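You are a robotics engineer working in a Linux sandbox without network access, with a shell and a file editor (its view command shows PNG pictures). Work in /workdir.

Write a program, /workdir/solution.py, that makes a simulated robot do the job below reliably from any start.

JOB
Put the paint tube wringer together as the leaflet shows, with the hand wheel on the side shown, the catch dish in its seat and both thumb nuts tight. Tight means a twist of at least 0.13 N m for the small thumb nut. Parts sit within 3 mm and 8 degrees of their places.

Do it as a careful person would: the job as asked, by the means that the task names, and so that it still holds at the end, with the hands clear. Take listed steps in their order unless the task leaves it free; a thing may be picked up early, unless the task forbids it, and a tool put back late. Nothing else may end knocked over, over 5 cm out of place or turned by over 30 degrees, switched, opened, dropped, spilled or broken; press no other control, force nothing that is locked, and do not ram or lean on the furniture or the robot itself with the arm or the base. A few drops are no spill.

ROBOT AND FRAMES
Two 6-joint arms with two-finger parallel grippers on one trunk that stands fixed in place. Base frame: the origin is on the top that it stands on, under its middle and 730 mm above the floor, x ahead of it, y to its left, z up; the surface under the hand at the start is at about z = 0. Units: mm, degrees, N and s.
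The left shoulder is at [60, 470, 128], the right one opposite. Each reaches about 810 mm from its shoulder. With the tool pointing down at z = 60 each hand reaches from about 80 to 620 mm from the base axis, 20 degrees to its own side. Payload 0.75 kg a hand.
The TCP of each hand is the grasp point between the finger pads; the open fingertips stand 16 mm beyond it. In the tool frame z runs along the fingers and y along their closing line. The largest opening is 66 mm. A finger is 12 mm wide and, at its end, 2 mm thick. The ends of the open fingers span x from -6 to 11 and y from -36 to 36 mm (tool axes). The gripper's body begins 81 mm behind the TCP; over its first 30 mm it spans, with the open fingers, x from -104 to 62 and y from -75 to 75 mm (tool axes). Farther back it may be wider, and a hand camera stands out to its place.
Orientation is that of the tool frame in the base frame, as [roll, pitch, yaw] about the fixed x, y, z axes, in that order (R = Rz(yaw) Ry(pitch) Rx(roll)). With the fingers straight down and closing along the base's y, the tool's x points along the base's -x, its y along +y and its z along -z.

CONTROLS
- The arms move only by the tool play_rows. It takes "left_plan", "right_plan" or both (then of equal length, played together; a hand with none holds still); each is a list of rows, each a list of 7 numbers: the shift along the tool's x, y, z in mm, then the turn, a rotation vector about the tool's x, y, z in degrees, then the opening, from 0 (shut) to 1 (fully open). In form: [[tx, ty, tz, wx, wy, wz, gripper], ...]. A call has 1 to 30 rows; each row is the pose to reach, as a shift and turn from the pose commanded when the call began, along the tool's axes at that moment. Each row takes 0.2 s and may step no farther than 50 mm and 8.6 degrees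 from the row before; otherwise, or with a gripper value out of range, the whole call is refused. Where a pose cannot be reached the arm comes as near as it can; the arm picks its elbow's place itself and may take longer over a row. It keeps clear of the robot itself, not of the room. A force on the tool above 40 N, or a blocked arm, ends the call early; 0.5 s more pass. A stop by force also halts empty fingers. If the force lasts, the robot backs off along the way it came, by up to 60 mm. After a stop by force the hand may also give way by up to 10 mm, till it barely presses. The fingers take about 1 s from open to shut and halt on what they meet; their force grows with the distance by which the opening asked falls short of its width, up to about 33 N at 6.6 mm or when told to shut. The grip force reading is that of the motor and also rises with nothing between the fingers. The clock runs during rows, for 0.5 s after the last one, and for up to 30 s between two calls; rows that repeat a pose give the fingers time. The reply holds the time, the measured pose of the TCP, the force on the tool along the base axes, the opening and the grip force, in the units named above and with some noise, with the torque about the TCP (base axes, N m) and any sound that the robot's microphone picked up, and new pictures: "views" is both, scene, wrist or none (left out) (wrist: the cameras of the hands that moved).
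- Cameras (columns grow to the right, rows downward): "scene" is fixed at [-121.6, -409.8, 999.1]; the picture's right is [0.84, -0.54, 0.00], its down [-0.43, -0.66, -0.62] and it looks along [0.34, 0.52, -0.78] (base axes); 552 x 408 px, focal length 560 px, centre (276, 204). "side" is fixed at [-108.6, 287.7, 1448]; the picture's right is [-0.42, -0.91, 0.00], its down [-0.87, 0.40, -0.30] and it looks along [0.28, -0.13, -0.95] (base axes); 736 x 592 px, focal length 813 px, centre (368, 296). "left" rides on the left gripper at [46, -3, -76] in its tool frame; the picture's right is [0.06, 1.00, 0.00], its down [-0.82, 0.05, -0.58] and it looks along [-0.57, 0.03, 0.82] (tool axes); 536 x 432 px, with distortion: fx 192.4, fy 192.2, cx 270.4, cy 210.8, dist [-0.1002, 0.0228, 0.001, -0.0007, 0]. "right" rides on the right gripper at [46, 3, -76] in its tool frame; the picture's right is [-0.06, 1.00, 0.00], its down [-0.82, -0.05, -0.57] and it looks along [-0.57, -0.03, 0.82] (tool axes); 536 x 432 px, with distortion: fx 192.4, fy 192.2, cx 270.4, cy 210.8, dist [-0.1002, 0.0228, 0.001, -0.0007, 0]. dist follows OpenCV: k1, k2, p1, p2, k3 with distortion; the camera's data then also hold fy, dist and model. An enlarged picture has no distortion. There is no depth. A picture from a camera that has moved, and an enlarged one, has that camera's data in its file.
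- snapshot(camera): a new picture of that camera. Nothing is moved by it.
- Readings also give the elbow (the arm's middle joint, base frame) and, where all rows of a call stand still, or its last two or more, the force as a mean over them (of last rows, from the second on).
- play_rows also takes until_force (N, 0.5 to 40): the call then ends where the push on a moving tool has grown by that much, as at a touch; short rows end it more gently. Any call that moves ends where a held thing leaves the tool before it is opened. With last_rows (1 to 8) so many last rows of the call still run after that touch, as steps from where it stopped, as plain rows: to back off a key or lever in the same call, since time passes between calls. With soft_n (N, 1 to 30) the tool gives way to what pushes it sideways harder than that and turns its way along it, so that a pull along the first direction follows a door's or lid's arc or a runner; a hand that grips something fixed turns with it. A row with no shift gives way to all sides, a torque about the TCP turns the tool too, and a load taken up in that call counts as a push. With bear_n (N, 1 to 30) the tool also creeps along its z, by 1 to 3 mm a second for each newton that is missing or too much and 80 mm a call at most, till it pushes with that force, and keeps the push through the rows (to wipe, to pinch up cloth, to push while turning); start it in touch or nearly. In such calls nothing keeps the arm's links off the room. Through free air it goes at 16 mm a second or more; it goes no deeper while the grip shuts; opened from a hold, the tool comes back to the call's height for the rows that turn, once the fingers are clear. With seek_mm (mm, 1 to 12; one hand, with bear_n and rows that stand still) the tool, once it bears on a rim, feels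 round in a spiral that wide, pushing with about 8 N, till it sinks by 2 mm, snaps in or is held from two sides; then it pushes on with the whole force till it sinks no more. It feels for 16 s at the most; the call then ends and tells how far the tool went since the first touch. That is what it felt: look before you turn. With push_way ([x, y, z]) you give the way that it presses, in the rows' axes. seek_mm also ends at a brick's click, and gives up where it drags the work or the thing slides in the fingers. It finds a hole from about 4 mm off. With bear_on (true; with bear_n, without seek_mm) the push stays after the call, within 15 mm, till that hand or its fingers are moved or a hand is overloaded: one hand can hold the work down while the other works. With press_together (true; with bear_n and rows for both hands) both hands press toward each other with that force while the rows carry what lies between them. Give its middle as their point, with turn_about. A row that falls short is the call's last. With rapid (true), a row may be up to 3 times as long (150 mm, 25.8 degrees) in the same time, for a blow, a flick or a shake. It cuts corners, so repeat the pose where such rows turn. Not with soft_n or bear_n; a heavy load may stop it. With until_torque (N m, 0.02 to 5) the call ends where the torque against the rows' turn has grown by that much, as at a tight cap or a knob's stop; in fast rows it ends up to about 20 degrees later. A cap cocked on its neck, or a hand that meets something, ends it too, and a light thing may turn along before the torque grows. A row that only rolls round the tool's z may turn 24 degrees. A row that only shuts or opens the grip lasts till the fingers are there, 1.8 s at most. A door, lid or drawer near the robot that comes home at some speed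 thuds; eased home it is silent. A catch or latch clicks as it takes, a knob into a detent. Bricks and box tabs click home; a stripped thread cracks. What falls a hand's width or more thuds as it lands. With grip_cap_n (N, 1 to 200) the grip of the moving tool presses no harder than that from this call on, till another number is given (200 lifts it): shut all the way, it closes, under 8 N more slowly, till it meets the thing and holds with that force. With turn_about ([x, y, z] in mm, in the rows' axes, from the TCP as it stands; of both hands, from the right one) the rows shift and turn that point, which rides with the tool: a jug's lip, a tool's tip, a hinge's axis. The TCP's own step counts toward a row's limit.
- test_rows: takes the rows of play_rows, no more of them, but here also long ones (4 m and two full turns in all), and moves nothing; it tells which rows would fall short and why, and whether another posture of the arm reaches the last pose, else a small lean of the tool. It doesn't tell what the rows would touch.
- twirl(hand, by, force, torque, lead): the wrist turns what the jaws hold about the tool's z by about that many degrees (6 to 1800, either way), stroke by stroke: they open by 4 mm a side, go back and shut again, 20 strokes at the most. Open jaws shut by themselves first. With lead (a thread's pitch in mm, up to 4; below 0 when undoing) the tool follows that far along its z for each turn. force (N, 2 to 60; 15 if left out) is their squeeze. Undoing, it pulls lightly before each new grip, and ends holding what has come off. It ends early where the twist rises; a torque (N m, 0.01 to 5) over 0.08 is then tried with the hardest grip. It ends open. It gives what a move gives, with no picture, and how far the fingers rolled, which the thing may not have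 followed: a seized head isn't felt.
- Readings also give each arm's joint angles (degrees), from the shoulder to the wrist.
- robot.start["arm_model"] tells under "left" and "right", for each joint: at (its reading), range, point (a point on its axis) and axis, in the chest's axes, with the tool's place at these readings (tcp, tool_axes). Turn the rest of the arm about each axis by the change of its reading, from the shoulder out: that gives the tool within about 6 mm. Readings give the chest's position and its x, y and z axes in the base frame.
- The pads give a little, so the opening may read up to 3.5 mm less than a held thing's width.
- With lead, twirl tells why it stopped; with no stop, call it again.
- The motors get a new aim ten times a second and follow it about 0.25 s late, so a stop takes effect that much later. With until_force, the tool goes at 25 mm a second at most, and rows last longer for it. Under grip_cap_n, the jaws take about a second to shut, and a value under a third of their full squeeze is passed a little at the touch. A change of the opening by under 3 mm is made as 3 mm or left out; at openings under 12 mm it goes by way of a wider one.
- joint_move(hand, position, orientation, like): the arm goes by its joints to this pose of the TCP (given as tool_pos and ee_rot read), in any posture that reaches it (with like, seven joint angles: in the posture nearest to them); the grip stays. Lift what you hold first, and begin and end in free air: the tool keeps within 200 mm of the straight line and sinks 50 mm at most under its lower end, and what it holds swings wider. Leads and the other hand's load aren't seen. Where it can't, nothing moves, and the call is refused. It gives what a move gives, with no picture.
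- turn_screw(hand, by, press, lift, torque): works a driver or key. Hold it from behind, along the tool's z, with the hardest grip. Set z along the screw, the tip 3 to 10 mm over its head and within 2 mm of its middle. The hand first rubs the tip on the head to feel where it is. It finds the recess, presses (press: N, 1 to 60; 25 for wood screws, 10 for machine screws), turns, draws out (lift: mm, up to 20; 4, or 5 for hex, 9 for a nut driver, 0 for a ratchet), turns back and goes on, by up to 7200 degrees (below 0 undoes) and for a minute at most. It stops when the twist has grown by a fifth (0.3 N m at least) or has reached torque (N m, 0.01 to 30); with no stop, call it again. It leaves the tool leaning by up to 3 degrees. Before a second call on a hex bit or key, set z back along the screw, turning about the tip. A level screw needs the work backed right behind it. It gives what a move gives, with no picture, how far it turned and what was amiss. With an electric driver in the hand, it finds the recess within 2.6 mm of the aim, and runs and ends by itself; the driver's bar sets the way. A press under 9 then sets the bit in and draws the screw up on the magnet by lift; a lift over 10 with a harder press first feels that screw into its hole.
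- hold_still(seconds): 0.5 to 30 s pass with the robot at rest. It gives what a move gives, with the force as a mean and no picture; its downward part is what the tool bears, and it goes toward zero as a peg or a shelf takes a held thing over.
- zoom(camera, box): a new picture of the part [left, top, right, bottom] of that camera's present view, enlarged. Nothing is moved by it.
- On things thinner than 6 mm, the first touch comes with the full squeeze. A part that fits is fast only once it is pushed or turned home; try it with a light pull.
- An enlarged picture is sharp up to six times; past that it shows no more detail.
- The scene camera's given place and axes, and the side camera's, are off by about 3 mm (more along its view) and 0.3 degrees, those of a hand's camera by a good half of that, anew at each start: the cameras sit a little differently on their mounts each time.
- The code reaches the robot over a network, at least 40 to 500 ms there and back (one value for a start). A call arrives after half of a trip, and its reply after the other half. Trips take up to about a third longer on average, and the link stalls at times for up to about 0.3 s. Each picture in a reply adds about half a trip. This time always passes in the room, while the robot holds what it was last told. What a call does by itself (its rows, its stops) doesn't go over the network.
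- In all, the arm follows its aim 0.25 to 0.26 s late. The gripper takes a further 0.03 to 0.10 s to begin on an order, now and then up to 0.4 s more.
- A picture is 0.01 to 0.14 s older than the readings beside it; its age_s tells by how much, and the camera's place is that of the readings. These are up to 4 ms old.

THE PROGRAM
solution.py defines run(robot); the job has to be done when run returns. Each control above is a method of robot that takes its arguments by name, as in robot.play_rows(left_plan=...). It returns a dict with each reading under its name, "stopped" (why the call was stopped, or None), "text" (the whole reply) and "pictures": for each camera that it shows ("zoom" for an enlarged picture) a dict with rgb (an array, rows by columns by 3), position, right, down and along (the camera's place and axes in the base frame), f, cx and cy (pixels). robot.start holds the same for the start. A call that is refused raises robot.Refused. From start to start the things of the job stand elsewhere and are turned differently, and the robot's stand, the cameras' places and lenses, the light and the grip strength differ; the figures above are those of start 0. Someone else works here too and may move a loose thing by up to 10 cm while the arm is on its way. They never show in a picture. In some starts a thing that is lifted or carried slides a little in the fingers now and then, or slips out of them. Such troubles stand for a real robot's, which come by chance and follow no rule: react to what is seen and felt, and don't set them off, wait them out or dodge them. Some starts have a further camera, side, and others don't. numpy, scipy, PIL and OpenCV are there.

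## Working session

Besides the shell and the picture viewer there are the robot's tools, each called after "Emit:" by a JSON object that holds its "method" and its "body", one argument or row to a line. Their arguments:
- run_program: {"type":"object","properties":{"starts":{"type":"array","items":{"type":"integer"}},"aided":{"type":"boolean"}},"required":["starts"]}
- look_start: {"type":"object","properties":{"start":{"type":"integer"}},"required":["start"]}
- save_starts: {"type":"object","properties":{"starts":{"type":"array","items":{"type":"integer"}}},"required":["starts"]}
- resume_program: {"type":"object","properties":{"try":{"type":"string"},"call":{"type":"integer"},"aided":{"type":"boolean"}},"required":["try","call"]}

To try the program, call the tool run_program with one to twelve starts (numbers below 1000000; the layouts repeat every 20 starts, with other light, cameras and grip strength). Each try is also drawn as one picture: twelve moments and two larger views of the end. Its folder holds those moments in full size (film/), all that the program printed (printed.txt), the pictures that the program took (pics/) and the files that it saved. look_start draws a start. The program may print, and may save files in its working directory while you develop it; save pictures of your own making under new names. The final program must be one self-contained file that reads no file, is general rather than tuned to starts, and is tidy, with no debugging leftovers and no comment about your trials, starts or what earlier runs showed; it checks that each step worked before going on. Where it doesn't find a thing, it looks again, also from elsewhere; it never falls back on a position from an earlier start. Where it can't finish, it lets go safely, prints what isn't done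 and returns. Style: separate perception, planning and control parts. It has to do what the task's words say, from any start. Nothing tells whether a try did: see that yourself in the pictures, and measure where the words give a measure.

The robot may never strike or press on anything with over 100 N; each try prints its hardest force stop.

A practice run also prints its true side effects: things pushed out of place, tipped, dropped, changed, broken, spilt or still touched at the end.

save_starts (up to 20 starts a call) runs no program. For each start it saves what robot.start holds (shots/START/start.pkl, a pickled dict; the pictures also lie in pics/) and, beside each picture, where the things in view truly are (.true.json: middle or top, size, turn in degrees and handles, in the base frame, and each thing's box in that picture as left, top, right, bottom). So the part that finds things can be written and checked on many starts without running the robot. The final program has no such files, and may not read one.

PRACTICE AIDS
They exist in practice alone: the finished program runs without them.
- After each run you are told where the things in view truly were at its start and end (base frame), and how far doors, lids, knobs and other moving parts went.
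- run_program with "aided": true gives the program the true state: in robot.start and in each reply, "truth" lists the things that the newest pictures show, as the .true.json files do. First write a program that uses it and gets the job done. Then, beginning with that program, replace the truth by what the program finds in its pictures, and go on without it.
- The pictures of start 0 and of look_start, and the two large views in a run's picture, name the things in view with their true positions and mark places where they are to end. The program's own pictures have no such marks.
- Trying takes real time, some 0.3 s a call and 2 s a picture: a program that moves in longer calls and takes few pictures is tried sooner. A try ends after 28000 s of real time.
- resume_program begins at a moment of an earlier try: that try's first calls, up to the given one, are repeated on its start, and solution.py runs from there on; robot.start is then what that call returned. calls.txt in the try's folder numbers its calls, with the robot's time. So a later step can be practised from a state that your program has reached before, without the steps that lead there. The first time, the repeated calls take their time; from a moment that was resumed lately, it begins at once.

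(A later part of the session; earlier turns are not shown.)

```bash
cd /workdir && cat src/30_view.py src/40_eyes.py src/45_find.py
```

```text
# ======================================================================================
# Perception: pictures, and fitting a model's edges to them
# ======================================================================================

class View:
    """A picture without distortion, the pose of its camera and what stands in its way."""

    def __init__(self, picture):
        self.rgb = np.ascontiguousarray(picture["rgb"], dtype=np.uint8)
        self.f = float(picture["f"])
        self.centre = np.array([picture["cx"], picture["cy"]], float) - 0.5
        axes = np.column_stack([picture["right"], picture["down"], picture["along"]])
        self.pose = pose(Rotation.from_matrix(axes).as_matrix(), picture["position"])
        self.size = np.array(self.rgb.shape[1::-1])
        self.screens = []      # (shape, pose) of bodies that may hide others
        self.mask = None       # pixels that show the robot itself
        self.tone = cv2.GaussianBlur(np.sqrt(self.rgb.astype(np.float32) + 8) * 16, (0, 0), 0.8)
        self.memo = {}

    @property
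    def eye(self):
        return self.pose[:3, 3]

    def local(self, points):
        return (np.asarray(points, float) - self.eye) @ self.pose[:3, :3]

    def project(self, points):
        local = self.local(points)
        return self.centre + self.f * local[..., :2] / np.maximum(local[..., 2:], 1.0)

    def scale(self, point):
        """Pixels per mm at a point."""
        return self.f / max(self.local(point)[2], 1.0)

    def ray(self, pixels):
        xy = (np.asarray(pixels, float) - self.centre) / self.f
        return np.concatenate([xy, np.ones_like(xy[..., :1])], axis=-1) @ self.pose[:3, :3].T

    def on_level(self, pixels, z):
        """Where the rays of these pixels meet the height z."""
        rays = self.ray(pixels)
        return self.eye + rays * (z - self.eye[2]) / np.minimum(rays[..., 2:], -1e-3)

    def shows(self, points, margin=3):
        """Which points fall on the picture and are not hidden."""
        pixels = self.project(points)
        good = np.all((pixels > margin) & (pixels < self.size - 1 - margin), axis=-1) & (self.local(points)[:, 2] > 15)
        if self.mask is not None:
            column, row = np.round(pixels[good]).astype(int).T
            good[good] = ~self.mask[row, column]
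        for shape, where in self.screens:
            back = inverse(where)
            good[good] = ~shape.hides(carry(back, points[good]), carry(back, self.eye))
        return good

    def normals(self, points, tangents):
        """Picture directions across the edges, and how much of each edge's length is seen."""
        local, along = self.local(points), tangents @ self.pose[:3, :3]
        run = along[..., :2] - local[..., :2] / local[..., 2:] * along[..., 2:]
        return unit(run[..., ::-1] * [1, -1]), np.linalg.norm(run, axis=-1)

    def model_edges(self, shape, where):
        """Points and tangents of a shape's edges as far as this view shows them."""
        rows = shape.seen_edges(carry(inverse(where), self.eye))
        points, tangents = carry(where, rows[:, :3]), rows[:, 3:6] @ where[:3, :3].T
        good = self.shows(points + 0.3 * rows[:, 6:] @ where[:3, :3].T)
        good[good] = self.normals(points[good], tangents[good])[1] > 0.3
        return points[good], tangents[good]

    def edges_across(self, pixels, normals, reach, count=5):
        """Offsets and weights of the clearest picture edges along each normal."""
        steps = np.arange(-reach - 2, reach + 3)
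        along = normals[:, ::-1] * [1, -1]
        grid = (pixels[:, None, None] + steps[None, None, :, None] * normals[:, None, None]
                + np.array([-2.5, 0, 2.5])[None, :, None, None] * along[:, None, None])
        grid = grid.reshape(len(pixels), -1, 2).astype(np.float32)
        strips = cv2.remap(self.tone, grid, None, cv2.INTER_LINEAR, borderMode=cv2.BORDER_REPLICATE)
        strips = strips.reshape(len(pixels), 3, -1, 3)
        profile = strips.mean(1)
        slope = np.linalg.norm(profile[:, 2:] - profile[:, :-2], axis=2) / 2
        askew = np.linalg.norm(strips[:, 2, 2:-2] - strips[:, 0, 2:-2], axis=2) / 5
        before, here, after = slope[:, :-2], slope[:, 1:-1], slope[:, 2:]
        peaks = np.where((here >= before) & (here > after) & (here > 1.6 * askew), here, 0)
        best = np.argsort(-peaks, axis=1)[:, :count]
        before, here, after, peaks = (np.take_along_axis(a, best, 1) for a in (before, here, after, peaks))
        fine = np.clip(0.5 * (before - after) / np.minimum(before - 2 * here + after, -1e-6), -0.5, 0.5)
        clear = np.maximum(peaks - 1.5, 0)
        return best - reach + fine, clear / (clear + 3.0)


class Fit:
    """A fitted pose, how far the picture confirms the model's edges there, and how well it fixes the pose."""

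    def __init__(self, where, match=None, information=None):
        self.pose, self.information = where, information
        self.count = 0         # edge samples in sight
        self.support = 0.0     # the share of them that the picture confirms
        self.weakest = 0.0     # that share among the edges of the worst direction
        if match is not None:
            confirmed, normals = match.confirmed(where), match.normals
            shares = np.linalg.solve(normals.T @ normals + np.eye(2), (normals.T * confirmed) @ normals)
            self.count, self.support = match.count, float(confirmed.mean())
            self.weakest = float(np.linalg.eigvals(shares).real.min())


class EdgeMatch:
    """The edge samples of a shape in one view, each with the picture edges that may belong to it."""

    def __init__(self, view, shape, where, reach):
        points, tangents = view.model_edges(shape, where)
        self.start, self.count = where, len(points)
        self.slack = max(1.2, 0.22 * view.scale(where[:3, 3]))
        self.normals = view.normals(points, tangents)[0]
        local = view.local(points)
        pull = np.column_stack([self.normals, -np.sum(self.normals * local[:, :2], axis=1) / local[:, 2]])
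        pull = (pull * view.f / local[:, 2:]) @ view.pose[:3, :3].T
        self.rows = np.hstack([pull, np.cross(points - where[:3, 3], pull)])      # pixels across the edge per twist
        if self.count:
            self.offsets, self.weights = view.edges_across(view.project(points), self.normals, reach)

    def misses(self, where):
        return self.offsets - (self.rows @ twist_between(self.start, where))[:, None]

    def pulls(self, where, blur):
        """How far each sample lies from its likely edge, and how sure that is."""
        misses = self.misses(where)
        likely = self.weights * np.exp(-0.5 * (misses / blur) ** 2)
        total = likely.sum(1)
        return (likely * misses).sum(1) / (total + 1e-9), total / (total + 0.15)

    def confirmed(self, where):
        return (np.minimum(2.5 * self.weights, 1) * np.exp(-0.5 * (self.misses(where) / self.slack) ** 2)).max(1)


def fit_shape(shape, start, view, sigma, reach_mm=3.0, prior=None):
    """Moves a shape from a start pose till its edges lie on those of the picture."""
    prior = start if prior is None else prior
    where, stiffness = start, np.diag(1 / sigma ** 2)
    for share in (1.0, 0.5, 0.25, 0.0):
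        reach = int(np.clip(share * reach_mm * view.scale(carry(where, shape.middle)), 4, 45))
        match = EdgeMatch(view, shape, where, reach)
        if match.count < 6:
            return Fit(start)
        for blur in reach * np.array([0.5, 0.4, 0.3, 0.25, 0.25]):
            misses, weights = match.pulls(where, blur)
            weighted = match.rows.T * weights / (1.5 + 0.5 * blur) ** 2
            information = stiffness + weighted @ match.rows
            push = stiffness @ twist_between(where, prior) + weighted @ misses
            where = nudged(where, np.linalg.solve(information, push))
    return Fit(where, match, information)


def edge_field(view, shrink):
    """For eight edge directions, how near each pixel of the shrunk picture is to such an edge."""
    if ("edges", shrink) not in view.memo:
        small = cv2.resize(view.tone, None, fx=1 / shrink, fy=1 / shrink, interpolation=cv2.INTER_AREA)
        gx, gy = (cv2.Sobel(small, cv2.CV_32F, dx, 1 - dx, scale=1 / 8) for dx in (1, 0))
        xx, yy, xy = (gx * gx).sum(2), (gy * gy).sum(2), (gx * gy).sum(2)
        slope = np.sqrt(xx + yy)
        clear = np.maximum(slope - 0.8 * cv2.GaussianBlur(slope, (0, 0), 2.0) - 1.0, 0)
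        strength, way = clear / (clear + 2.5), 0.5 * np.arctan2(2 * xy, xx - yy)
        layers = [strength * np.cos(way - k * np.pi / 8).astype(np.float32) ** 12 for k in range(8)]
        view.memo["edges", shrink] = np.stack([cv2.GaussianBlur(layer, (0, 0), 0.8) for layer in layers])
    return view.memo["edges", shrink]


def edge_layers(view, points, tangents):
    normals = view.normals(points, tangents)[0]
    return np.round(np.arctan2(normals[:, 1], normals[:, 0]) * 8 / np.pi).astype(int) % 8


def edge_scores(view, points, tangents, reach, shrink):
    """How well model edges meet the picture's, for each shift of up to reach shrunk pixels."""
    keep = np.linspace(0, len(points) - 1, min(len(points), 140)).astype(int)
    points, tangents = points[keep], tangents[keep]
    field = edge_field(view, shrink)
    cells = np.round((view.project(points) + 0.5) / shrink - 0.5).astype(int)
    scores = np.zeros((2 * reach + 1, 2 * reach + 1), np.float32)
    for layer, (column, row) in zip(edge_layers(view, points, tangents), cells):
        top, left = max(reach - row, 0), max(reach - column, 0)
        patch = field[layer, row - reach + top:max(row + reach + 1, 0), column - reach + left:max(column + reach + 1, 0)]
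        scores[top:top + patch.shape[0], left:left + patch.shape[1]] += patch
    return scores / len(points)


def slide_edges(shape, start, view, reach_mm, grain_mm=1.0):
    """The best shift of a shape across the line of sight: its score and the shifted pose."""
    points, tangents = view.model_edges(shape, start)
    if len(points) < 8:
        return 0.0, start
    scale = view.scale(points.mean(0))
    shrink = int(np.clip(round(grain_mm * scale), 1, 8))
    reach = int(np.ceil(reach_mm * scale / shrink))
    scores = edge_scores(view, points, tangents, reach, shrink)
    row, column = np.unravel_index(scores.argmax(), scores.shape)
    move = view.pose[:3, :2] @ (np.array([column, row]) - reach) * shrink / scale
    return float(scores.max()), shifted(start, move)


class Camera:
    """Takes enlarged pictures of places, with the camera's pose as well as it is known."""

    def __init__(self, robot, name, arm=None):
        self.robot, self.name, self.arm = robot, name, arm
        self.lens = robot.start["pictures"][name]
        self.size = np.array(self.lens["rgb"].shape[1::-1])
        self.fixed_pose = View(self.lens).pose

    @property
    def pose(self):
        return self.fixed_pose if self.arm is None else self.arm.camera

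    def pixels(self, points):
        """Where points fall on the plain picture, with its distortion."""
        local = carry(inverse(self.pose), points)
        xy = np.clip(local[:, :2] / np.maximum(local[:, 2:], 1.0), -1.8, 1.8)
        k1, k2 = self.lens["dist"][:2] if "dist" in self.lens else (0, 0)
        squared = (xy ** 2).sum(1, keepdims=True)
        return (self.lens["cx"], self.lens["cy"]) + self.lens["f"] * xy * (1 + k1 * squared + k2 * squared ** 2)

    def look(self, points, margin_mm, screens=()):
        """An enlarged picture that holds these points with a margin around them."""
        cloud = (np.asarray(points, float).reshape(-1, 1, 3) + margin_mm * np.vstack([np.eye(3), -np.eye(3)]) @ self.pose[:3, :3].T)
        pixels = np.clip(self.pixels(cloud.reshape(-1, 3)), 0, self.size)
        half = self.size / 2 * np.clip((np.ptp(pixels, axis=0) / self.size).max(), 1 / 6, 1)
        middle = np.clip((pixels.min(0) + pixels.max(0)) / 2, half, self.size - half)
        box = [int(round(x)) for x in (*(middle - half), *(middle + half))]
        view = View(self.robot.zoom(camera=self.name, box=box)["pictures"]["zoom"])
        view.pose = self.pose
        view.screens = list(screens)
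        if self.arm is not None:
            view.screens.append((finger_screens(self.arm.opening), self.arm.tool))
        return view


def locate(shape, guess, view, sigma, reach_mm, turns=(0,), axis=Z, grain_mm=0.7):
    """The best fit of a shape near a guess, which may be off by reach_mm and by these turns."""
    middle = carry(guess, shape.middle)
    slides = [slide_edges(shape, turned(guess, turn(axis, angle), middle), view, reach_mm, grain_mm) for angle in turns]
    starts = [where for _, where in sorted(slides, key=lambda slide: -slide[0])[:3]] + [guess]
    fits = [fit_shape(shape, start, view, sigma, 3.5 * grain_mm, guess) for start in starts]
    best = max(fits, key=lambda fit: fit.support)
    return fit_shape(shape, best.pose, view, sigma, 1.5 * grain_mm, guess)


# ======================================================================================
# Perception: finding things
# ======================================================================================

def seen_squarely(views, plane, half, scale=1.0):
    """Joins views from one eye into a picture of a rectangle, as if taken square to its plane.

    The plane's pose has its origin in the rectangle's middle and its z pointing away from the eye.
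    """
    eye = carry(inverse(plane), views[0].eye)
    half = np.round(np.asarray(half) * scale).astype(int)
    columns, rows = np.meshgrid(np.arange(-half[0], half[0]), np.arange(-half[1], half[1]))
    points = carry(plane, np.stack([columns, rows, 0 * rows], axis=-1) / scale)
    rgb, missing = None, np.ones(rows.shape, bool)
    for view in views:
        pixels = view.project(points)
        inside = np.all((pixels > 1) & (pixels < view.size - 2), axis=-1)
        smooth = cv2.GaussianBlur(view.rgb, (0, 0), max(0.35 * view.scale(plane[:3, 3]) / scale, 0.1))
        warped = cv2.remap(smooth, pixels.astype(np.float32), None, cv2.INTER_CUBIC, borderMode=cv2.BORDER_REPLICATE)
        rgb = warped if rgb is None else np.where(inside[..., None], warped, rgb)
        missing &= ~inside
    cx, cy = half + eye[:2] * scale + 0.5
    joined = View({"rgb": rgb, "f": -eye[2] * scale, "cx": cx, "cy": cy, "position": views[0].eye,
                   "right": plane[:3, 0], "down": plane[:3, 1], "along": plane[:3, 2]})
    joined.mask = ndimage.binary_dilation(missing, iterations=3)
    joined.screens = list(views[0].screens)
    return joined


def from_above(views, middle, half, scale=1.0):
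    return seen_squarely(views, pose(turn(X, 180), middle), half, scale)


def silhouette(view, shape, where):
    """The pixels that a body covers."""
    covered = np.zeros(view.rgb.shape[:2], np.uint8)
    for corners in shape.corners:
        corners = carry(where, corners)
        if view.local(corners)[:, 2].max() > 1:
            outline = cv2.convexHull(np.clip(view.project(corners), -3e5, 3e5).round().astype(np.int32))
            cv2.fillConvexPoly(covered, outline, 1)
    return covered > 0


def screened(view, margin):
    """The pixels of a joined view that are missing or show a known body, with a margin."""
    covered = np.any([view.mask] + [silhouette(view, *screen) for screen in view.screens], axis=0)
    return ndimage.binary_dilation(covered, iterations=margin)


def tint(view, paint):
    """For each pixel, how strongly it has a colour, as the logarithm of a ratio of its channels."""
    if paint not in view.memo:
        red, green, blue = cv2.split(np.log(cv2.GaussianBlur(view.rgb.astype(np.float32), (0, 0), 0.8) + 10))
        view.memo.update(red=red - np.maximum(green, blue), green=green - np.maximum(red, blue),
                         brass=np.minimum(red, green) - blue, white=blue - np.median(blue))
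    return view.memo[paint]


def forget_known_edges(view, shrink, outlined):
    """Wipes the view's screens, and the edges of the outlined bodies, from its edge field."""
    field = edge_field(view, shrink)
    covered = screened(view, 2).astype(np.float32)
    field[:, cv2.resize(covered, field.shape[:0:-1], interpolation=cv2.INTER_AREA) > 0.2] = 0.08
    for shape, where in outlined:
        points, tangents = view.model_edges(shape, where)
        for layer, cell in zip(edge_layers(view, points, tangents), view.project(points) / shrink):
            for near in (-1, 0, 1):
                cv2.circle(field[(layer + near) % 8], cell.round().astype(int), 2 + 2 // shrink, 0.08, -1)


def spot(kinds, view, level, outlined, leaning, cell=130):
    """Likely places of parts in a view from above, the best first: (score, kind, pose).

    level(points) gives the height of the ground.
    """
    for shrink in (1, 2):
        forget_known_edges(view, shrink, outlined)
    counts = np.ceil(view.size / cell).astype(int)
    found = []
    for kind in kinds:
        shrink = 1 if kind.shape.radius < 40 else 2
        reach = int((view.size / counts).max() / 2 / shrink) + 2
        attitudes = kind.attitudes(kind.rests + (kind.leans if leaning and kind.shape.radius > 20 else []), 2.4 * shrink)
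        for pixel in (grid(range(counts[0]), range(counts[1])) + 0.5) * view.size / counts:
            starts = [kind.centred(rot, view.on_level(pixel, BOARD_TOP + kind.height(rot))) for rot in attitudes]
            scores = []
            for start in starts:
                rows = kind.shape.seen_edges(carry(inverse(start), view.eye))
                scores.append(edge_scores(view, carry(start, rows[:, :3]), rows[:, 3:6] @ start[:3, :3].T, reach, shrink))
            best = np.max(scores, axis=0)
            for row, column in np.argwhere((best == ndimage.maximum_filter(best, 25)) & (best > 0.15)):
                start = starts[np.argmax([score[row, column] for score in scores])]
                there = pixel + (np.array([column, row]) - reach) * shrink
                height = level(view.on_level(there, BOARD_TOP + 10)) + kind.height(start[:3, :3])
                found.append((float(best[row, column]), kind, kind.centred(start[:3, :3], view.on_level(there, height))))
    kept = []
    for score, kind, where in sorted(found, key=lambda entry: -entry[0]):
        if not any(kind is other and length(kind.middle(where) - kind.middle(there)) < kind.shape.radius / 2 + 8
                   for _, other, there in kept):
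            kept.append((score, kind, where))
    return kept


def merit(kind, fit, view):
    """The evidence for a fit in mm of edge: those confirmed less the others, with a share for its colour.

    Hidden edges count against it a little, and so does reaching into a known body.
    """
    shape = kind.shape
    hidden = len(shape.seen_edges(carry(inverse(fit.pose), view.eye))) - fit.count
    evidence = ((fit.support + fit.weakest - 1) / 2 * fit.count - 0.1 * hidden) * shape.spacing
    for paint, least, usual, weight in (("red", 0.5, 0.5, 300), ("brass", 0.65, 0.3, 30), ("white", 0.1, 0.7, 100)):
        if paint in shape.paints:
            points = carry(fit.pose, shape.painted(paint))
            columns, rows = view.project(points[view.shows(points)]).round().astype(int).T
            evidence += weight * np.sum((tint(view, paint)[rows, columns] > least) - usual) / len(points)
    points = carry(fit.pose, shape.filling)
    for other, where in view.screens:
        if length(carry(where, other.middle) - points.mean(0)) < other.radius + shape.radius:
            evidence -= 10 * max(-5 - other.clearance(carry(inverse(where), points)).min(), 0)
    return evidence


def convincing(kind, fit, view):
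    return fit.support > 0.62 and fit.weakest > 0.5 and merit(kind, fit, view) > 18


def brass_spots(view, terrain):
    """The places of brass that no known body accounts for, in a view from above."""
    view.screens = [(shape, where) for shape, where in view.screens if "steel" not in shape.paints]
    brass = (tint(view, "brass") > 0.75) & ~screened(view, 4)
    spots, count = ndimage.label(ndimage.binary_opening(brass, np.ones((6, 6))))
    for row, column in ndimage.center_of_mass(brass, spots, range(1, count + 1)):
        ray = np.array([view.on_level((column, row), z) for z in range(110, 7, -2)])
        yield ray[np.argmax(ray[:, 2] <= terrain.under(ray) + 10)]


def leads(kinds, views, middle, half, level, outlined, leaning):
    """Where parts of these kinds seem to lie in an area: (evidence, kind, point)."""
    coarse, sharp = (from_above(views, middle, half, scale) for scale in (1.0, 1.6))
    sharp.screens += outlined
    sigma = spread(12, 12) if leaning else spread((10, 10, 6), (4, 4, 10))
    fits = [(kind, fit_shape(kind.shape, where, sharp, sigma, 4))
            for _, kind, where in spot(kinds, coarse, level, outlined, leaning)[:80]]
    return [(merit(kind, fit, sharp), kind, kind.middle(fit.pose)) for kind, fit in fits if fit.support > 0.4]


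def recognise(kinds, view, point, levels, reach_mm, leaning=False):
    """Which of these kinds lies near a point, on ground of one of these heights: (kind, fit)."""
    results = []
    for kind in kinds:
        grain = float(np.clip(kind.shape.radius / 30, 0.6, 1.6))
        sigma = spread((15, 15, 8), (10, 10, 15)) if kind.shape.radius > 40 or leaning else spread((15, 15, 3), (3, 3, 15))
        for rest, level in itertools.product(kind.leans if leaning else kind.rests, levels):
            height = level + kind.height(rest)
            middle = view.on_level(view.project(point), height)
            slides = [slide_edges(kind.shape, kind.centred(rot, middle), view, reach_mm, grain)
                      for rot in kind.attitudes([rest], 3 * grain)]
            for _, start in sorted(slides, key=lambda slide: -slide[0])[:3 if leaning else 5]:
                start = kind.centred(start[:3, :3], view.on_level(view.project(kind.middle(start)), height))
                results.append((kind, fit_shape(kind.shape, start, view, sigma, 3 * grain), sigma, start))
    results.sort(key=lambda result: -merit(*result[:2], view))
    finals = [(kind, fit_shape(kind.shape, fit.pose, view, sigma, 1.5, start)) for kind, fit, sigma, start in results[:4]]
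    return max(finals, key=lambda result: merit(*result, view))


def green_places(view, count=3):
    """The greenest places on the table within the arms' reach."""
    top = from_above([view], np.array([330, 0, 35.0]), (220, 520), 0.4)
    excess = np.clip(tint(top, "green") - np.percentile(tint(top, "green"), 90), 0, 0.1) * ~top.mask
    green = cv2.GaussianBlur(excess.astype(np.float32), (0, 0), 14)
    peaks = np.argwhere((green == ndimage.maximum_filter(green, 50)) & (green > 0.01))
    return [top.on_level(peak[::-1], 35) for peak in sorted(peaks, key=lambda peak: -green[tuple(peak)])[:count]]


def standing(where, z):
    """The nearest pose that stands level at this height."""
    return pose(turn(Z, heading(where[:3, 0])), flat(where[:3, 3]) + z * Z)


def find_frame(shape, view, point):
    """Fits the frame, standing turned any way near a point."""
    guess = pose(None, flat(point - shape.middle) + BOARD_TOP * Z)
    rough = locate(shape, guess, view, spread((60, 60, 0.3), (0.5, 0.5, 300)), 60, range(-180, 180, 4), grain_mm=1.5)
    return locate(shape, rough.pose, view, spread((10, 10, 0.5), 3), 5, grain_mm=1.5)


def find_leaflet(view, guess):
    fits = [locate(LEAFLET, shifted(guess, ahead * X), view, spread((60, 120, 3), (1, 1, 8)), 130, range(-6, 7, 2), grain_mm=3)
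            for ahead in (-20, 0, 20)]
    best = max(fits, key=lambda fit: fit.support)
    return locate(LEAFLET, standing(best.pose, 0), view, spread((60, 60, 3), (1, 1, 8)), 20, (-1, 0, 1), grain_mm=2)


def wheel_side(view, leaflet):
    """Votes of the drawings for a hand wheel on the right (+) or left (-), seen from the dish."""
    axes = np.column_stack([-Y, -SHEET_UP, np.cross(Y, SHEET_UP)])
    sheet = seen_squarely([view], leaflet @ pose(axes, 145 * SHEET_UP), (200, 135))
    shown = ~screened(sheet, 1)
    if shown.mean() < 0.3:
        return 0
    redness = np.log((sheet.rgb[..., 0] + 10.0) / (sheet.rgb[..., 1] + 10.0))
    redness = cv2.GaussianBlur(redness - np.median(redness[shown]), (0, 0), 1.2) * shown
    wheels, count = ndimage.label(redness > 0.42)
    votes = 0
    for row, column in np.round(ndimage.center_of_mass(wheels > 0, wheels, range(1, count + 1))).astype(int):
        band = np.maximum(-redness[max(row - 10, 0):row + 35] - 0.05, 0)
        left, right = band[:, max(column - 45, 0):column].sum(), band[:, column:column + 45].sum()
        votes += int(left > 3 * right + 20) - int(right > 3 * left + 20)
    return votes
```

```bash
cd /workdir && cat src/50_kin.py src/55_arm.py
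```

```text
# ======================================================================================
# Control
# ======================================================================================

class Setback(Exception):
    """A step did not work this time; it may be tried again."""


class Kinematics:
    """A six-joint arm with a ball wrist: waist, shoulder, elbow, forearm roll, wrist bend, tool roll."""

    LEAST = np.radians([-95, -27, 10, -110, 18, -170])     # the elbow stays off the walls behind the arms
    MOST = np.radians([95, 79, 160, 110, 122, 170])
    HAND_CORNERS = np.vstack([grid([-35, 35], [-75, 75], [-70, -125]), grid([-60, 50], [0], [-75, -135]),
                              grid([-30, 30], [-30, 30], [-200])])
    PEDESTAL_TOP = 205.0

    def __init__(self, model, chest):
        points = np.array(model["point"], float)
        self.shoulder = points[1] + np.round(chest)
        self.links = np.linalg.norm([points[3] - points[1], points[5] - points[3], model["tcp"] - points[5]], axis=1)
        self.girth = 106.0       # how far the hand has to stay from the axis of the arm's own pedestal

    def chain(self, q, stretch=0.0):
        """The joints' points and axes, and the tool's pose."""
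        upper, fore, hand = self.links + stretch
        rot, at, points, axes = np.eye(3), self.shoulder, [], []
        for angle, axis, link in zip(q, (Z, Y, Y, Z, Y, Z), (0, upper, fore, 0, hand, 0)):
            points.append(at)
            axes.append(rot @ axis)
            rot = rot @ exp_rot(axis * angle)
            at = at + link * rot[:, 2]
        return np.array(points), np.array(axes), pose(rot, at)

    def tool(self, q):
        return self.chain(q)[2]

    def jacobian(self, q):
        points, axes, tool = self.chain(q)
        return np.hstack([np.cross(axes, tool[:3, 3] - points), axes]).T

    def levers(self, q):
        """For each joint, the lever with which the hand's weight turns it forward."""
        points, axes, tool = self.chain(q)
        return np.sum(np.cross(0.4 * tool[:3, 3] + 0.6 * points[4] - points, -Z) * axes, axis=1)

    def _wrist(self, tools):
        return tools[..., :3, 3] - self.links[2] * tools[..., :3, 2] - self.shoulder

    def joints(self, tools):
        """Joint angles, with the elbow up, for one tool pose or an array of them."""
        upper, fore, _ = self.links
        out = self._wrist(tools).reshape(-1, 3)
        waist = np.arctan2(out[:, 1], out[:, 0])
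        elbow = np.arccos(np.clip(((out ** 2).sum(1) - upper ** 2 - fore ** 2) / (2 * upper * fore), -1, 1))
        shoulder = (np.arctan2(np.hypot(out[:, 0], out[:, 1]), out[:, 2])
                    - np.arctan2(fore * np.sin(elbow), upper + fore * np.cos(elbow)))
        forearm = Rotation.from_euler("ZY", np.column_stack([waist, shoulder + elbow])).as_matrix()
        rest = forearm.transpose(0, 2, 1) @ tools.reshape(-1, 4, 4)[:, :3, :3]
        q = np.column_stack([waist, shoulder, elbow, np.arctan2(rest[:, 1, 2], rest[:, 0, 2]),
                             np.arccos(np.clip(rest[:, 2, 2], -1, 1)), np.arctan2(rest[:, 2, 1], -rest[:, 2, 0])])
        return q.reshape(tools.shape[:-2] + (6,))

    def reaches(self, tools, margin=0.0):
        """Whether the joints stay this many degrees inside their limits, and the hand off the pedestal."""
        q, spare = self.joints(tools), np.radians(margin)
        corners = self.HAND_CORNERS @ np.swapaxes(tools[..., :3, :3], -1, -2) + tools[..., None, :3, 3]
        apart = np.maximum(np.linalg.norm((corners - self.shoulder)[..., :2], axis=-1) - self.girth,
                           corners[..., 2] - self.PEDESTAL_TOP)
        return np.all((q >= self.LEAST + spare) & (q <= self.MOST - spare), axis=-1) & (apart.min(-1) > 2 * margin)


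class Calibration:
    """Where a hand and its camera truly are, given what the motors read.

    The errors are the joints' zeros, the bending of four joints under the hand's weight, the
    place of the shoulder, the lengths of the links and the camera's mount. They are fitted to
    pictures of the wringer's frame.
    """

    DOUBT = np.r_[np.radians([2.5] * 6), np.radians([0.5 / 300, 0.5 / 300, 0.8 / 80, 0.5 / 80]), 10.0, 10.0, 5.0,
                  1.0, 1.0, 0.3, spread(0.35, 0.25)]

    def __init__(self, kinematics, mount):
        self.kinematics = kinematics
        self.first_mount = mount
        self.errors = np.zeros(len(self.DOUBT))
        self.sightings = []

    @property
    def offset(self):
        """The error of the shoulder's place."""
        return self.errors[10:13]

    def tool(self, q, errors=None):
        errors = self.errors if errors is None else errors
        bent = q + errors[:6]
        bent[1:5] += errors[6:10] * self.kinematics.levers(q)[1:5]
        return shifted(self.kinematics.chain(bent, errors[13:16])[2], errors[10:13])

    def mount(self, errors=None):
        """The camera's pose in the tool's frame."""
        errors = self.errors if errors is None else errors
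        return shifted(turned(self.first_mount, exp_rot(errors[19:]), FINGERTIP * Z), errors[16:19])

    def joints(self, tool):
        """The readings at which the tool truly has this pose."""
        wanted = self.kinematics.joints(shifted(tool, -self.offset))
        q = wanted - self.errors[:6]
        for _ in range(2):
            q = q + wanted - self.kinematics.joints(shifted(self.tool(q), -self.offset))
        return q

    def add(self, q, camera, fit, frame):
        """Takes in a fit of the frame that was made with the camera assumed at this pose."""
        seen_from = frame @ inverse(fit.pose) @ camera
        lever = np.eye(6)
        lever[:3, 3:] = np.cross(np.eye(3), camera[:3, 3] - fit.pose[:3, 3]).T
        variance = 4 * lever @ np.linalg.inv(fit.information) @ lever.T + np.diag(spread(0.35, 0.1) ** 2)
        self.sightings.append((q, seen_from, np.linalg.inv(np.linalg.cholesky(variance))))
        self.errors = least_squares(self._misses, self.errors / self.DOUBT, loss="soft_l1", f_scale=2.5).x * self.DOUBT

    def _misses(self, scaled):
        errors = scaled * self.DOUBT
        return np.concatenate([scaled] + [weight @ twist_between(self.tool(q, errors) @ self.mount(errors), seen_from)
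                                          for q, seen_from, weight in self.sightings])


class Arm:
    """Moves one hand to true poses, making up for the sag and the friction of its soft joints."""

    WIDEST = 66.0
    SAG = np.radians([0, -0.0025, -0.002, -0.006, -0.006, 0])      # per mm of the weight's lever
    STICK = np.radians([0.27, 0.0, 0.36, 0.1, 0.08, 0.32])         # lead at which a joint breaks loose
    STICK_LOADED = np.radians([0, 0.0016, 0, 0, 0, 0])
    STILL = np.radians([0.06, 0.08, 0.1, 0.1, 0.1, 0.2])           # smaller steps are not worth a lead

    def __init__(self, robot, side):
        self.robot, self.side = robot, side
        self.kinematics = Kinematics(robot.start["arm_model"][side], robot.start["chest position"])
        self.droop = np.zeros(6)      # learnt additions to the sag and to the lead
        self.drag = np.zeros(6)
        self.grip = 1.0
        self._note(robot.start)
        self.command = self.reading   # the pose last commanded
        self.adrift = True            # whether that pose is known only roughly
        mount = inverse(self.reading) @ View(robot.start["pictures"][side]).pose
        self.calibration = Calibration(self.kinematics, mount)

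    @property
    def tool(self):
        return self.calibration.tool(self.q)

    @property
    def camera(self):
        return self.tool @ self.calibration.mount()

    def reaches(self, tools, margin=4.0):
        return self.kinematics.reaches(pose(None, -self.calibration.offset) @ tools, margin)

    def posture(self, tools):
        """The joints' true angles in degrees."""
        return np.degrees(self.kinematics.joints(pose(None, -self.calibration.offset) @ tools))

    def _note(self, reply):
        rot = Rotation.from_euler("xyz", reply[self.side + "_ee_rot"], degrees=True).as_matrix()
        self.reading = pose(rot, reply[self.side + "_tool_pos"])
        self.q = self.kinematics.joints(self.reading)
        self.opening = float(reply[self.side + "_opening"])
        self.twist = -float(np.dot(reply[self.side + "_wrist_torque"], rot[:, 2]))

    def _aim(self, q, way=0.0):
        """The pose to command so that the joints come to q, moving the given way."""
        levers = self.kinematics.levers(q)
        lead = np.maximum(self.STICK + self.STICK_LOADED * np.abs(levers) + self.drag, 0)
        return self.kinematics.tool(q + self.SAG * levers + self.droop + way * lead)

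    def _call(self, control, command, **arguments):
        """Makes a call that leaves this pose commanded, unless it is refused or stopped."""
        try:
            reply = control(**arguments)
        except self.robot.Refused as refusal:
            raise Setback(f"the {self.side} arm refused a move: {refusal}") from None
        self._note(reply)
        self.command = command
        cramped = "would meet the robot" in reply["text"]
        self.kinematics.girth += 6 * cramped
        if reply["stopped"] or cramped or gap(self.reading, command)[0] > 45:
            self.command, self.adrift = self.reading, True
            raise Setback(f"the {self.side} arm {reply['stopped'] or 'fell short'}")

    def _play(self, aims):
        """Commands these poses in turn, in as few calls as the limits of a row allow."""
        steps = []
        for before, aim in zip([self.command] + aims, aims):
            mm, degrees = gap(before, aim)
            count = int(max(mm / 40, degrees / 8.3)) + 1
            steps += [nudged(before, twist_between(before, aim) * (i + 1) / count) for i in range(count)]
        while steps:
            rows = []
            for step in steps[:30]:
                move = twist_between(pose(), inverse(self.command) @ step)
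                if length(move[3:]) > 2.9:
                    break
                rows.append([float(x) for x in (*move[:3], *np.degrees(move[3:]), self.grip)])
            self._call(self.robot.play_rows, steps[len(rows) - 1], **{self.side + "_plan": rows})
            steps = steps[len(rows):]

    def _drive(self, joint_path, free):
        """Runs through joint angles. In free air it then eases off and learns from what it missed by."""
        way, aims = np.zeros(6), []
        for before, q in zip([self.q] + joint_path, joint_path):
            way = np.clip(way + (q - before) / self.STILL, -1, 1)
            aims.append(self._aim(q, way))
        self._play(aims + ([aims[-1]] * 2 + [self._aim(joint_path[-1])] if free else []))
        if free:
            short = np.clip(joint_path[-1] - self.q, -0.01, 0.01) * np.abs(way)
            self.droop = np.clip(self.droop + 0.5 * short, -0.03, 0.03)
            self.drag = np.clip(self.drag + 0.15 * short * way, -0.004, 0.006)

    def swing_to(self, tool):
        """Goes by the joints through free air, which also sets the command anew."""
        aim = self._aim(self.calibration.joints(tool))
        angles = Rotation.from_matrix(aim[:3, :3]).as_euler("xyz", degrees=True)
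        self._call(self.robot.joint_move, aim, hand=self.side, position=aim[:3, 3].tolist(), orientation=angles.tolist())
        self.adrift = False

    def follow(self, tools, pace=25.0, free=True):
        """Goes along a path of tool poses, by at most pace mm a row, with a gentle start and end."""
        tools = [self.tool] + list(tools)
        joints = np.array([self.q] + [self.calibration.joints(tool) for tool in tools[1:]])
        efforts = np.array([gap(a, b) for a, b in zip(tools, tools[1:])]) / (pace, 7.5)
        done = np.r_[0, np.cumsum(efforts.max(1) + 1e-6)]
        count = int(np.ceil(done[-1] + min(2 * done[-1], 3)))
        speeds = np.minimum(np.minimum(np.arange(count), np.arange(count)[::-1]) + 1, 4)
        marks = done[-1] * np.cumsum(speeds) / speeds.sum()
        self._drive(list(np.column_stack([np.interp(marks, done, angles) for angles in joints.T])), free)

    def glide(self, tool, pace=10.0, free=True):
        """Goes straight to a tool pose."""
        start = self.tool
        move = twist_between(start, tool)
        count = int(length(move[:3]) / 6) + 1
        self.follow([nudged(start, move * (i + 1) / count) for i in range(count)], pace, free)

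    def settle(self, tool, mm=0.5, degrees=0.9, tries=10):
        """Brings the fingertips over their place to within mm; returns what they still miss by."""
        for attempt in range(tries + 1):
            here = self.tool
            miss = np.r_[carry(tool, FINGERTIP * Z) - carry(here, FINGERTIP * Z), twist_between(here, tool)[3:]]
            near = abs(miss[2]) < 2 * mm and np.degrees(length(miss[3:])) < degrees
            if attempt == tries or (near and length(miss[:2]) < mm * (1 + attempt / tries)):
                return length(miss[:2])
            if near and length(miss[:2]) < 1.5:
                self._flick(miss)
            else:
                self._drive([self.calibration.joints(tool)], free=True)

    def _flick(self, miss):
        """Takes up a small sideways miss with the wrist, whose joints stick the least."""
        effect = self.kinematics.jacobian(self.q)[[0, 1, 5], 3:] * [[1.08], [1.08], [100]]
        wanted = miss[[0, 1, 5]] * [1, 1, 100]
        step = np.r_[0, 0, 0, np.linalg.solve(effect.T @ effect + 400 * np.eye(3), effect.T @ wanted)]
        q, way = self.q + step, np.clip(step / self.STILL, -1, 1)
        # Very small changes of the command are ignored, so the shoulder's play is run through first.
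        self._play([self._aim(q, way - 0.7 * np.eye(6)[1]), self._aim(q, way)])
        self.droop[3:] += 0.5 * (q - self.q)[3:] * np.abs(way[3:])

    def open_to(self, mm):
        self.grip = float(np.clip(mm / self.WIDEST, 0, 1))
        self._play([self.command])

    def shut(self):
        self.grip = 0.0
        self._play([self.command] * 2)

    def roll(self, degrees):
        """Rolls the tool about its z; returns the torque that then stands against a forward roll."""
        count = int(abs(degrees) / 23.8) + 1
        rows = [[0, 0, 0, 0, 0, float(degrees * (i + 1) / count), self.grip] for i in range(count)]
        self._call(self.robot.play_rows, self.command @ pose(turn(Z, degrees)), **{self.side + "_plan": rows + rows[-1:]})
        return self.twist

    def roll_to(self, degrees):
        return self.roll(degrees - np.degrees(self.q[5]))
```

```bash
cd /workdir && cat src/60_plan.py
```

```text
# ======================================================================================
# Planning
# ======================================================================================

class Terrain:
    """The height of whatever stands on each square millimetre of the table."""

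    CORNER, SIZE = np.array([-150, -750]), np.array([1000, 1500])

    def __init__(self, bodies):
        self.height = np.zeros(self.SIZE, np.float32)
        self.widened = {0: self.height}
        for shape, where in bodies:
            for corners, planes in zip(shape.corners, shape.planes):
                self._stamp(carry(where, corners), planes @ inverse(where))

    def _stamp(self, corners, planes):
        low, high = self._cells(corners.min(0)), self._cells(corners.max(0)) + 1
        xs, ys = np.ogrid[low[0]:high[0], low[1]:high[1]]
        top, bottom = np.full(high - low, corners[:, 2].max()), np.full(high - low, corners[:, 2].min())
        for a, b, c, d in planes:
            level = -(a * (xs + self.CORNER[0]) + b * (ys + self.CORNER[1]) + d) / (c if abs(c) > 1e-6 else 1e-6)
            top, bottom = (np.minimum(top, level), bottom) if c >= -1e-6 else (top, np.maximum(bottom, level))
        patch = self.height[low[0]:high[0], low[1]:high[1]]
        patch[:] = np.maximum(patch, np.where(top >= bottom, top, 0))

    def _cells(self, points):
        return np.clip(np.round(points[..., :2]).astype(int) - self.CORNER, 0, self.SIZE - 1)

    def under(self, points, within=0):
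        """The greatest height within so many mm of each point."""
        if within not in self.widened:
            disc = cv2.getStructuringElement(cv2.MORPH_ELLIPSE if within < 30 else cv2.MORPH_RECT, (2 * within + 1,) * 2)
            self.widened[within] = cv2.dilate(self.height, disc)
        cells = self._cells(np.asarray(points))
        return self.widened[within][cells[..., 0], cells[..., 1]]

    def levels(self, point, radius):
        """The few heights on which a thing of this radius may lie at a point."""
        heights = self.under([point] + [point + turn(Z, a) @ (radius / 2 * X) for a in range(0, 360, 30)])
        return np.sort(heights)[np.r_[True, np.diff(np.sort(heights)) > 5]][:4]

    def headroom(self, poses, points, within):
        """For each pose, how far the lowest of these points stays above the terrain."""
        placed = points @ poses[:, :3, :3].transpose(0, 2, 1) + poses[:, None, :3, 3]
        return (placed[..., 2] - self.under(placed, within)).min(1)

    def hand_room(self, tools, opening, berths=(1, 3, 8)):
        """The same for a hand, with a berth each for its fingertips, its fingers and its body."""
        return np.min([self.headroom(tools, points, within) - above for points, within, above
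                       in zip(hand_points(round(opening)), berths, (1, 3, 8))], axis=0)


class Move:
    """One carry of a part: the arm, the grasp, and the part's poses before and after."""

    def __init__(self, cost, arm, grasp, opening, start, end):
        self.cost, self.arm, self.grasp, self.opening = cost, arm, grasp, opening
        self.start, self.end = start, end
        self.final = True

    @property
    def tool(self):
        return self.start @ self.grasp.tool


def way_out(tool):
    """The most upward direction in which open fingers leave what lies between them."""
    return unit(Z - tool[2, 1] * tool[:3, 1])


class Planner:
    """Chooses arm and grasp for a part, and a stop on the way where one carry will not do."""

    STANDOFF = 35.0      # height from which the hand looks at a part
    RELEASE = 7.0        # by so much the fingers open to let go

    def __init__(self, arms, terrain, kind):
        self.arms, self.terrain, self.kind = arms, terrain, kind
        self.widths = np.array([grasp.width for grasp in kind.grasps])

    def _ratings(self, arm, where, rise, gapes):
        """For each grasp its least cost at this pose, with the twin pose and the gape that give it."""
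        twins = where @ self.kind.twins
        tools = (twins[:, None] @ self.kind.tools[None]).reshape(-1, 4, 4)
        lifted, widths = pose(None, rise * Z) @ tools, np.tile(self.widths, len(twins))
        tilt = np.degrees(np.arccos(np.clip(-tools[:, 2, 2], -1, 1)))
        cost, gape = np.full(len(tools), np.inf), np.zeros(len(tools))
        for width in np.unique(widths):
            some = np.flatnonzero((tilt < 57) & (widths == width))
            if len(some):
                some = some[arm.reaches(tools[some], 0) & arm.reaches(lifted[some], 0)]
            if not len(some):
                continue
            barely = ~arm.reaches(tools[some]) | ~arm.reaches(lifted[some])
            angles = np.abs(arm.posture(tools[some]))
            strain = (0.3 * tilt[some] + 0.01 * tilt[some] ** 2 + 2.0 * np.maximum(42 - angles[:, 2], 0) + 150 * barely
                      + 0.03 * angles[:, 5] + np.maximum(angles[:, 5] - 150, 0) + np.maximum(35 - angles[:, 4], 0))
            for rank, extra in enumerate(gapes):
                opening = min(width + extra, arm.WIDEST)
                tight = self.terrain.hand_room(tools[some], opening, (4, 7, 16)) < 0
                price = np.where(self.terrain.hand_room(tools[some], opening) < 0, np.inf, strain + 15 * tight + 8 * rank)
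                gape[some] = np.where(price < cost[some], opening, gape[some])
                cost[some] = np.minimum(price, cost[some])
        cost, gape = cost.reshape(len(twins), -1), gape.reshape(len(twins), -1)
        best = cost.argmin(0)
        return cost.min(0), twins[best], gape[best, np.arange(len(best))]

    def _taking(self, arm, where):
        return self._ratings(arm, where, self.STANDOFF, (16, 8))

    def _leaving(self, arm, where, rise):
        return self._ratings(arm, where, rise, (self.RELEASE,))

    def _best(self, takings, leavings):
        moves = []
        for arm in self.arms:
            (taking, starts, gapes), (leaving, ends, _) = takings[arm], leavings[arm]
            costs = taking + leaving + [grasp.cost for grasp in self.kind.grasps]
            i = costs.argmin()
            moves.append(Move(costs[i], arm, self.kind.grasps[i], gapes[i], starts[i], ends[i]))
        return min(moves, key=lambda move: move.cost)

    def _stops(self, start, goal):
        """Resting poses on free level ground: between the arms, and near where the part is."""
        room = int(self.kind.shape.radius) + 8
        spots = grid(np.arange(110, 460, 10.0), np.arange(-450, 460, 10.0), [0.0])
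        spots[:, 2] = self.terrain.under(spots)
        rim = [self.terrain.under(spots + turn(Z, a) @ (room * X)) for a in range(0, 360, 45)]
        level = (np.min(rim, axis=0) > spots[:, 2] - 1) & (spots[:, 2] < BOARD_TOP + 1)
        level &= self.terrain.under(spots, room) < spots[:, 2] + 1
        cramped = 60.0 * (self.terrain.under(spots, room + 20) > spots[:, 2] + 1) + 40.0 * (spots[:, 2] < 1)
        farther = np.max([np.linalg.norm((spots - arm.kinematics.shoulder)[:, :2], axis=1) for arm in self.arms], axis=0)
        detour = np.linalg.norm(spots - (goal[:3, 3] + start[:3, 3]) / 2, axis=1)
        for price in (farther, detour):
            spot = spots[np.where(level, price + cramped, np.inf).argmin()]
            for rank, rest in enumerate(self.kind.rests):
                round_ = self.kind.axis is not None and abs((rest @ self.kind.axis)[2]) > 0.9
                lowest = (self.kind.shape.hull @ rest[2]).min()
                for yaw in [0] if round_ else range(0, 360, 45):
                    yield rank, pose(turn(Z, yaw) @ rest, spot - lowest * Z)

    def next_move(self, start, goal, rise):
        """The next carry towards the goal, which is entered from rise mm above."""
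        takings = {arm: self._taking(arm, self.kind.levelled(start)) for arm in self.arms}
        leavings = {arm: self._leaving(arm, goal, rise) for arm in self.arms}
        best = self._best(takings, leavings)
        if best.cost < 75:
            return best
        for rank, stop in sorted(self._stops(start, goal), key=lambda entry: entry[0]):
            if rank and best.cost < 500:
                break
            first = self._best(takings, {arm: self._leaving(arm, stop, self.STANDOFF) for arm in self.arms})
            if first.cost + 50 < best.cost:
                second = self._best({arm: self._taking(arm, stop) for arm in self.arms}, leavings)
                first.cost += 50 + min(second.cost, 500 + 5 * angle_between(stop[:3, 2], Z))
                first.final = False
                best = min(best, first, key=lambda move: move.cost)
        if not np.isfinite(best.cost):
            raise Setback(f"no grasp reaches the {self.kind.name}")
        return best


def route(arm, end, terrain, load=None, headroom=25.0):
    """Tool poses from where the hand is to an end pose, just high enough to clear the terrain."""
    start = arm.tool
    rolls = np.radians([arm.posture(start)[5], arm.posture(end)[5]])
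    lean = log_rot(swing(start[:3, 2], end[:3, 2]))
    count = int(max(length(end[:3, 3] - start[:3, 3]) / 8, abs(np.diff(rolls)[0]) / 0.08, length(lean) / 0.05)) + 2
    shares = np.linspace(0, 1, count)
    outward = unit(flat((start[:3, 3] + end[:3, 3]) / 2 - arm.kinematics.shoulder))
    points = np.vstack(hand_points(round(arm.opening)) + (() if load is None else (load,)))
    margin = 0.0 if arm.reaches(start, 0.0) and arm.reaches(end, 0.0) else -6.0
    choices = []
    for bulge, room in itertools.product((0, -50, 50, -110, 110), (headroom, 8.0)):
        tools = np.array([pose(exp_rot(lean * s) @ start[:3, :3], (1 - s) * start[:3, 3] + s * end[:3, 3]
                               + bulge * np.sin(np.pi * s) * outward) for s in shares])
        spins = np.interp(shares, (0, 1), rolls) - np.radians(arm.posture(tools)[:, 5])
        tools = np.array([tool @ pose(exp_rot(spin * Z)) for tool, spin in zip(tools, spins)])
        free = terrain.headroom(tools, points, 8)
        away = [np.linalg.norm((tools - tools[i])[:, :3] @ (-100, 0, -80, 1), axis=1)
                + np.linalg.norm((tools - tools[i])[:, :3, 3], axis=1) for i in (0, -1)]
        wanted = np.min([np.full(count, room), max(free[0], 0) + 0.3 * away[0], max(free[-1], 0) + 0.3 * away[1]], axis=0)
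        lift = ndimage.maximum_filter1d(np.maximum(wanted - free, 0), 9)
        heights = tools[:, 2, 3] + lift
        tools[:, 2, 3] = np.minimum(np.maximum.accumulate(heights), np.maximum.accumulate(heights[::-1])[::-1])
        within = arm.reaches(tools, margin)
        if within[min(within.argmax(), 8):].all():
            choices.append((lift.max() + 0.5 * abs(bulge) - 10 * room, list(tools) + [end]))
    if not choices:
        raise Setback(f"the {arm.side} arm has no free way")
    return min(choices, key=lambda choice: choice[0])[1]


def within_reach(arm, tool):
    """The tool pose, leaning outward about its fingertips as far as the arm's length asks for."""
    hinge = np.cross(flat(tool[:3, 3] - arm.kinematics.shoulder), Z)
    for _ in range(40):
        if arm.posture(tool)[2] > 16:
            break
        tool = turned(tool, turn(hinge, 0.5), carry(tool, FINGERTIP * Z))
    return tool


def upright(arm, point, roll):
    """The tool pointing down at a point, with the wrist rolled to this angle."""
    tool = within_reach(arm, pose(turn(Y, 180), point))
    return tool @ pose(turn(Z, roll - arm.posture(tool)[5]))


def raised(arm, mm):
    return within_reach(arm, shifted(arm.tool, mm * way_out(arm.tool)))


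def lookout(arm, target, eye, roll, terrain):
    """The tool pose that shows a target clear of the fingers, from as near to the eye as may be."""
    detours = grid(np.arange(-270, 271, 30.0), np.arange(-360, 361, 30.0), np.arange(-120, 61, 30.0))
    ways = unit(target - eye - detours)
    across = unit(Y - ways[:, 1:2] * ways)
    tools = np.tile(pose(), (len(ways), 1, 1))
    tools[:, :3, :3] = np.stack([np.cross(across, ways), across, ways], axis=2) @ turn(Y, 9)
    for _ in range(3):
        tools[:, :3, 3] = eye + detours - tools[:, :3, :3] @ arm.calibration.first_mount[:3, 3]
        spins = np.radians(roll - arm.posture(tools)[:, 5:])
        tools[:, :3, :3] = Rotation.from_rotvec(ways * spins).as_matrix() @ tools[:, :3, :3]
    cost = np.linalg.norm(detours, axis=1) + 3 * np.maximum(30 - arm.posture(tools)[:, 2], 0)
    cost[~arm.reaches(tools, 7)] = np.inf
    for i in np.argsort(cost)[:np.isfinite(cost).sum()]:
        if terrain.hand_room(tools[i:i + 1], arm.WIDEST, (8, 8, 8))[0] > 25:
            return cost[i], tools[i]
    return np.inf, None


class Part:
    def __init__(self, kind):
        self.kind = kind
        self.pose = None         # where it lies loose, if that is known
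        self.place = None        # its pose in the frame once it is built in
        self.last_seen = None

    def lose(self, near=None):
        if near is not None or self.pose is not None:
            self.last_seen = self.kind.middle(self.pose) if near is None else near
        self.pose = None


class Step:
    """A step of the leaflet: a part's pose in the frame, and how far above that its way in begins."""

    def __init__(self, kind, place, entry, proud=0.0):
        self.kind, self.place, self.entry = kind, place, entry
        self.proud = proud       # how far above its place the part stops when it is put on
        self.part = None
        self.done = False


def leaflet_steps(wheel_on_right):
    return ([Step(WHEEL_ROLLER, pose(turn(Z, 0 if wheel_on_right else 180), 24 * Z), 48),
             Step(PLAIN_ROLLER, pose(None, 44.2 * Z), 27.8)]
            + [Step(BLOCK, pose(None, (0, y, 48.2)), 19.8) for _, y in STUDS[::-1]]
            + [Step(BRIDGE, pose(None, POST_TOP * Z), STUD_TOP - POST_TOP + 1)]
            + [Step(NUT, pose(None, (x, y, BRIDGE_TOP)), STUD_TOP - BRIDGE_TOP + 1, 7.5) for x, y in STUDS[::-1]]
            + [Step(DISH, pose(None, SEAT - 4.3 * Z), 4.3)])


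class World:
    """What is known of the things on the table."""

    def __init__(self, frame):
        self.frame = self.board = frame
        self.stand = pose()
        self.leaflets = [standing(frame @ pose(None, (140, y, 0)), 0) for y in (0, -90, 90)]      # till it is seen
        self.parts = [Part(step.kind) for step in leaflet_steps(True)]

    def missing(self):
        return [part for part in self.parts if part.pose is None and part.place is None]

    def fixtures(self):
        return [(RESTS, self.board), (STAND, self.stand)] + [(LEAFLET, where) for where in self.leaflets]

    def built(self, frame, without=None):
        return [(p.kind.shape, frame @ p.place) for p in self.parts if p.place is not None and p is not without]

    def assembly(self):
        """The frame with what is built into it. Of the parts, only the bridge sits exactly enough to go by."""
        shape = Shape()
        for other, where in [(FRAME, pose())] + self.built(pose()):
            shape.include(other, where, other in (FRAME, BRIDGE.shape))
        return shape.finish()

    def loose(self, without=None):
        return [(p.kind.shape, p.pose) for p in self.parts if p.pose is not None and p is not without]

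    def bodies(self, without=None):
        parts = self.built(self.frame, without) + self.loose(without)
        return self.fixtures() + [(CORE, self.board), (FRAME, self.frame)] + parts

    def terrain(self, without=None):
        return Terrain([(BOARD, self.board)] + self.bodies(without))

    def grounded(self, kind, where):
        """The pose set down on the board or the table, if it nearly lies on it or is sunk into it."""
        above, over_core = (Terrain([(shape, self.board)]).headroom(where[None], kind.shape.filling, 0)[0]
                            for shape in (BOARD, CORE))
        return shifted(where, -above * Z) if abs(above) < 5 or over_core < -1 else where
```

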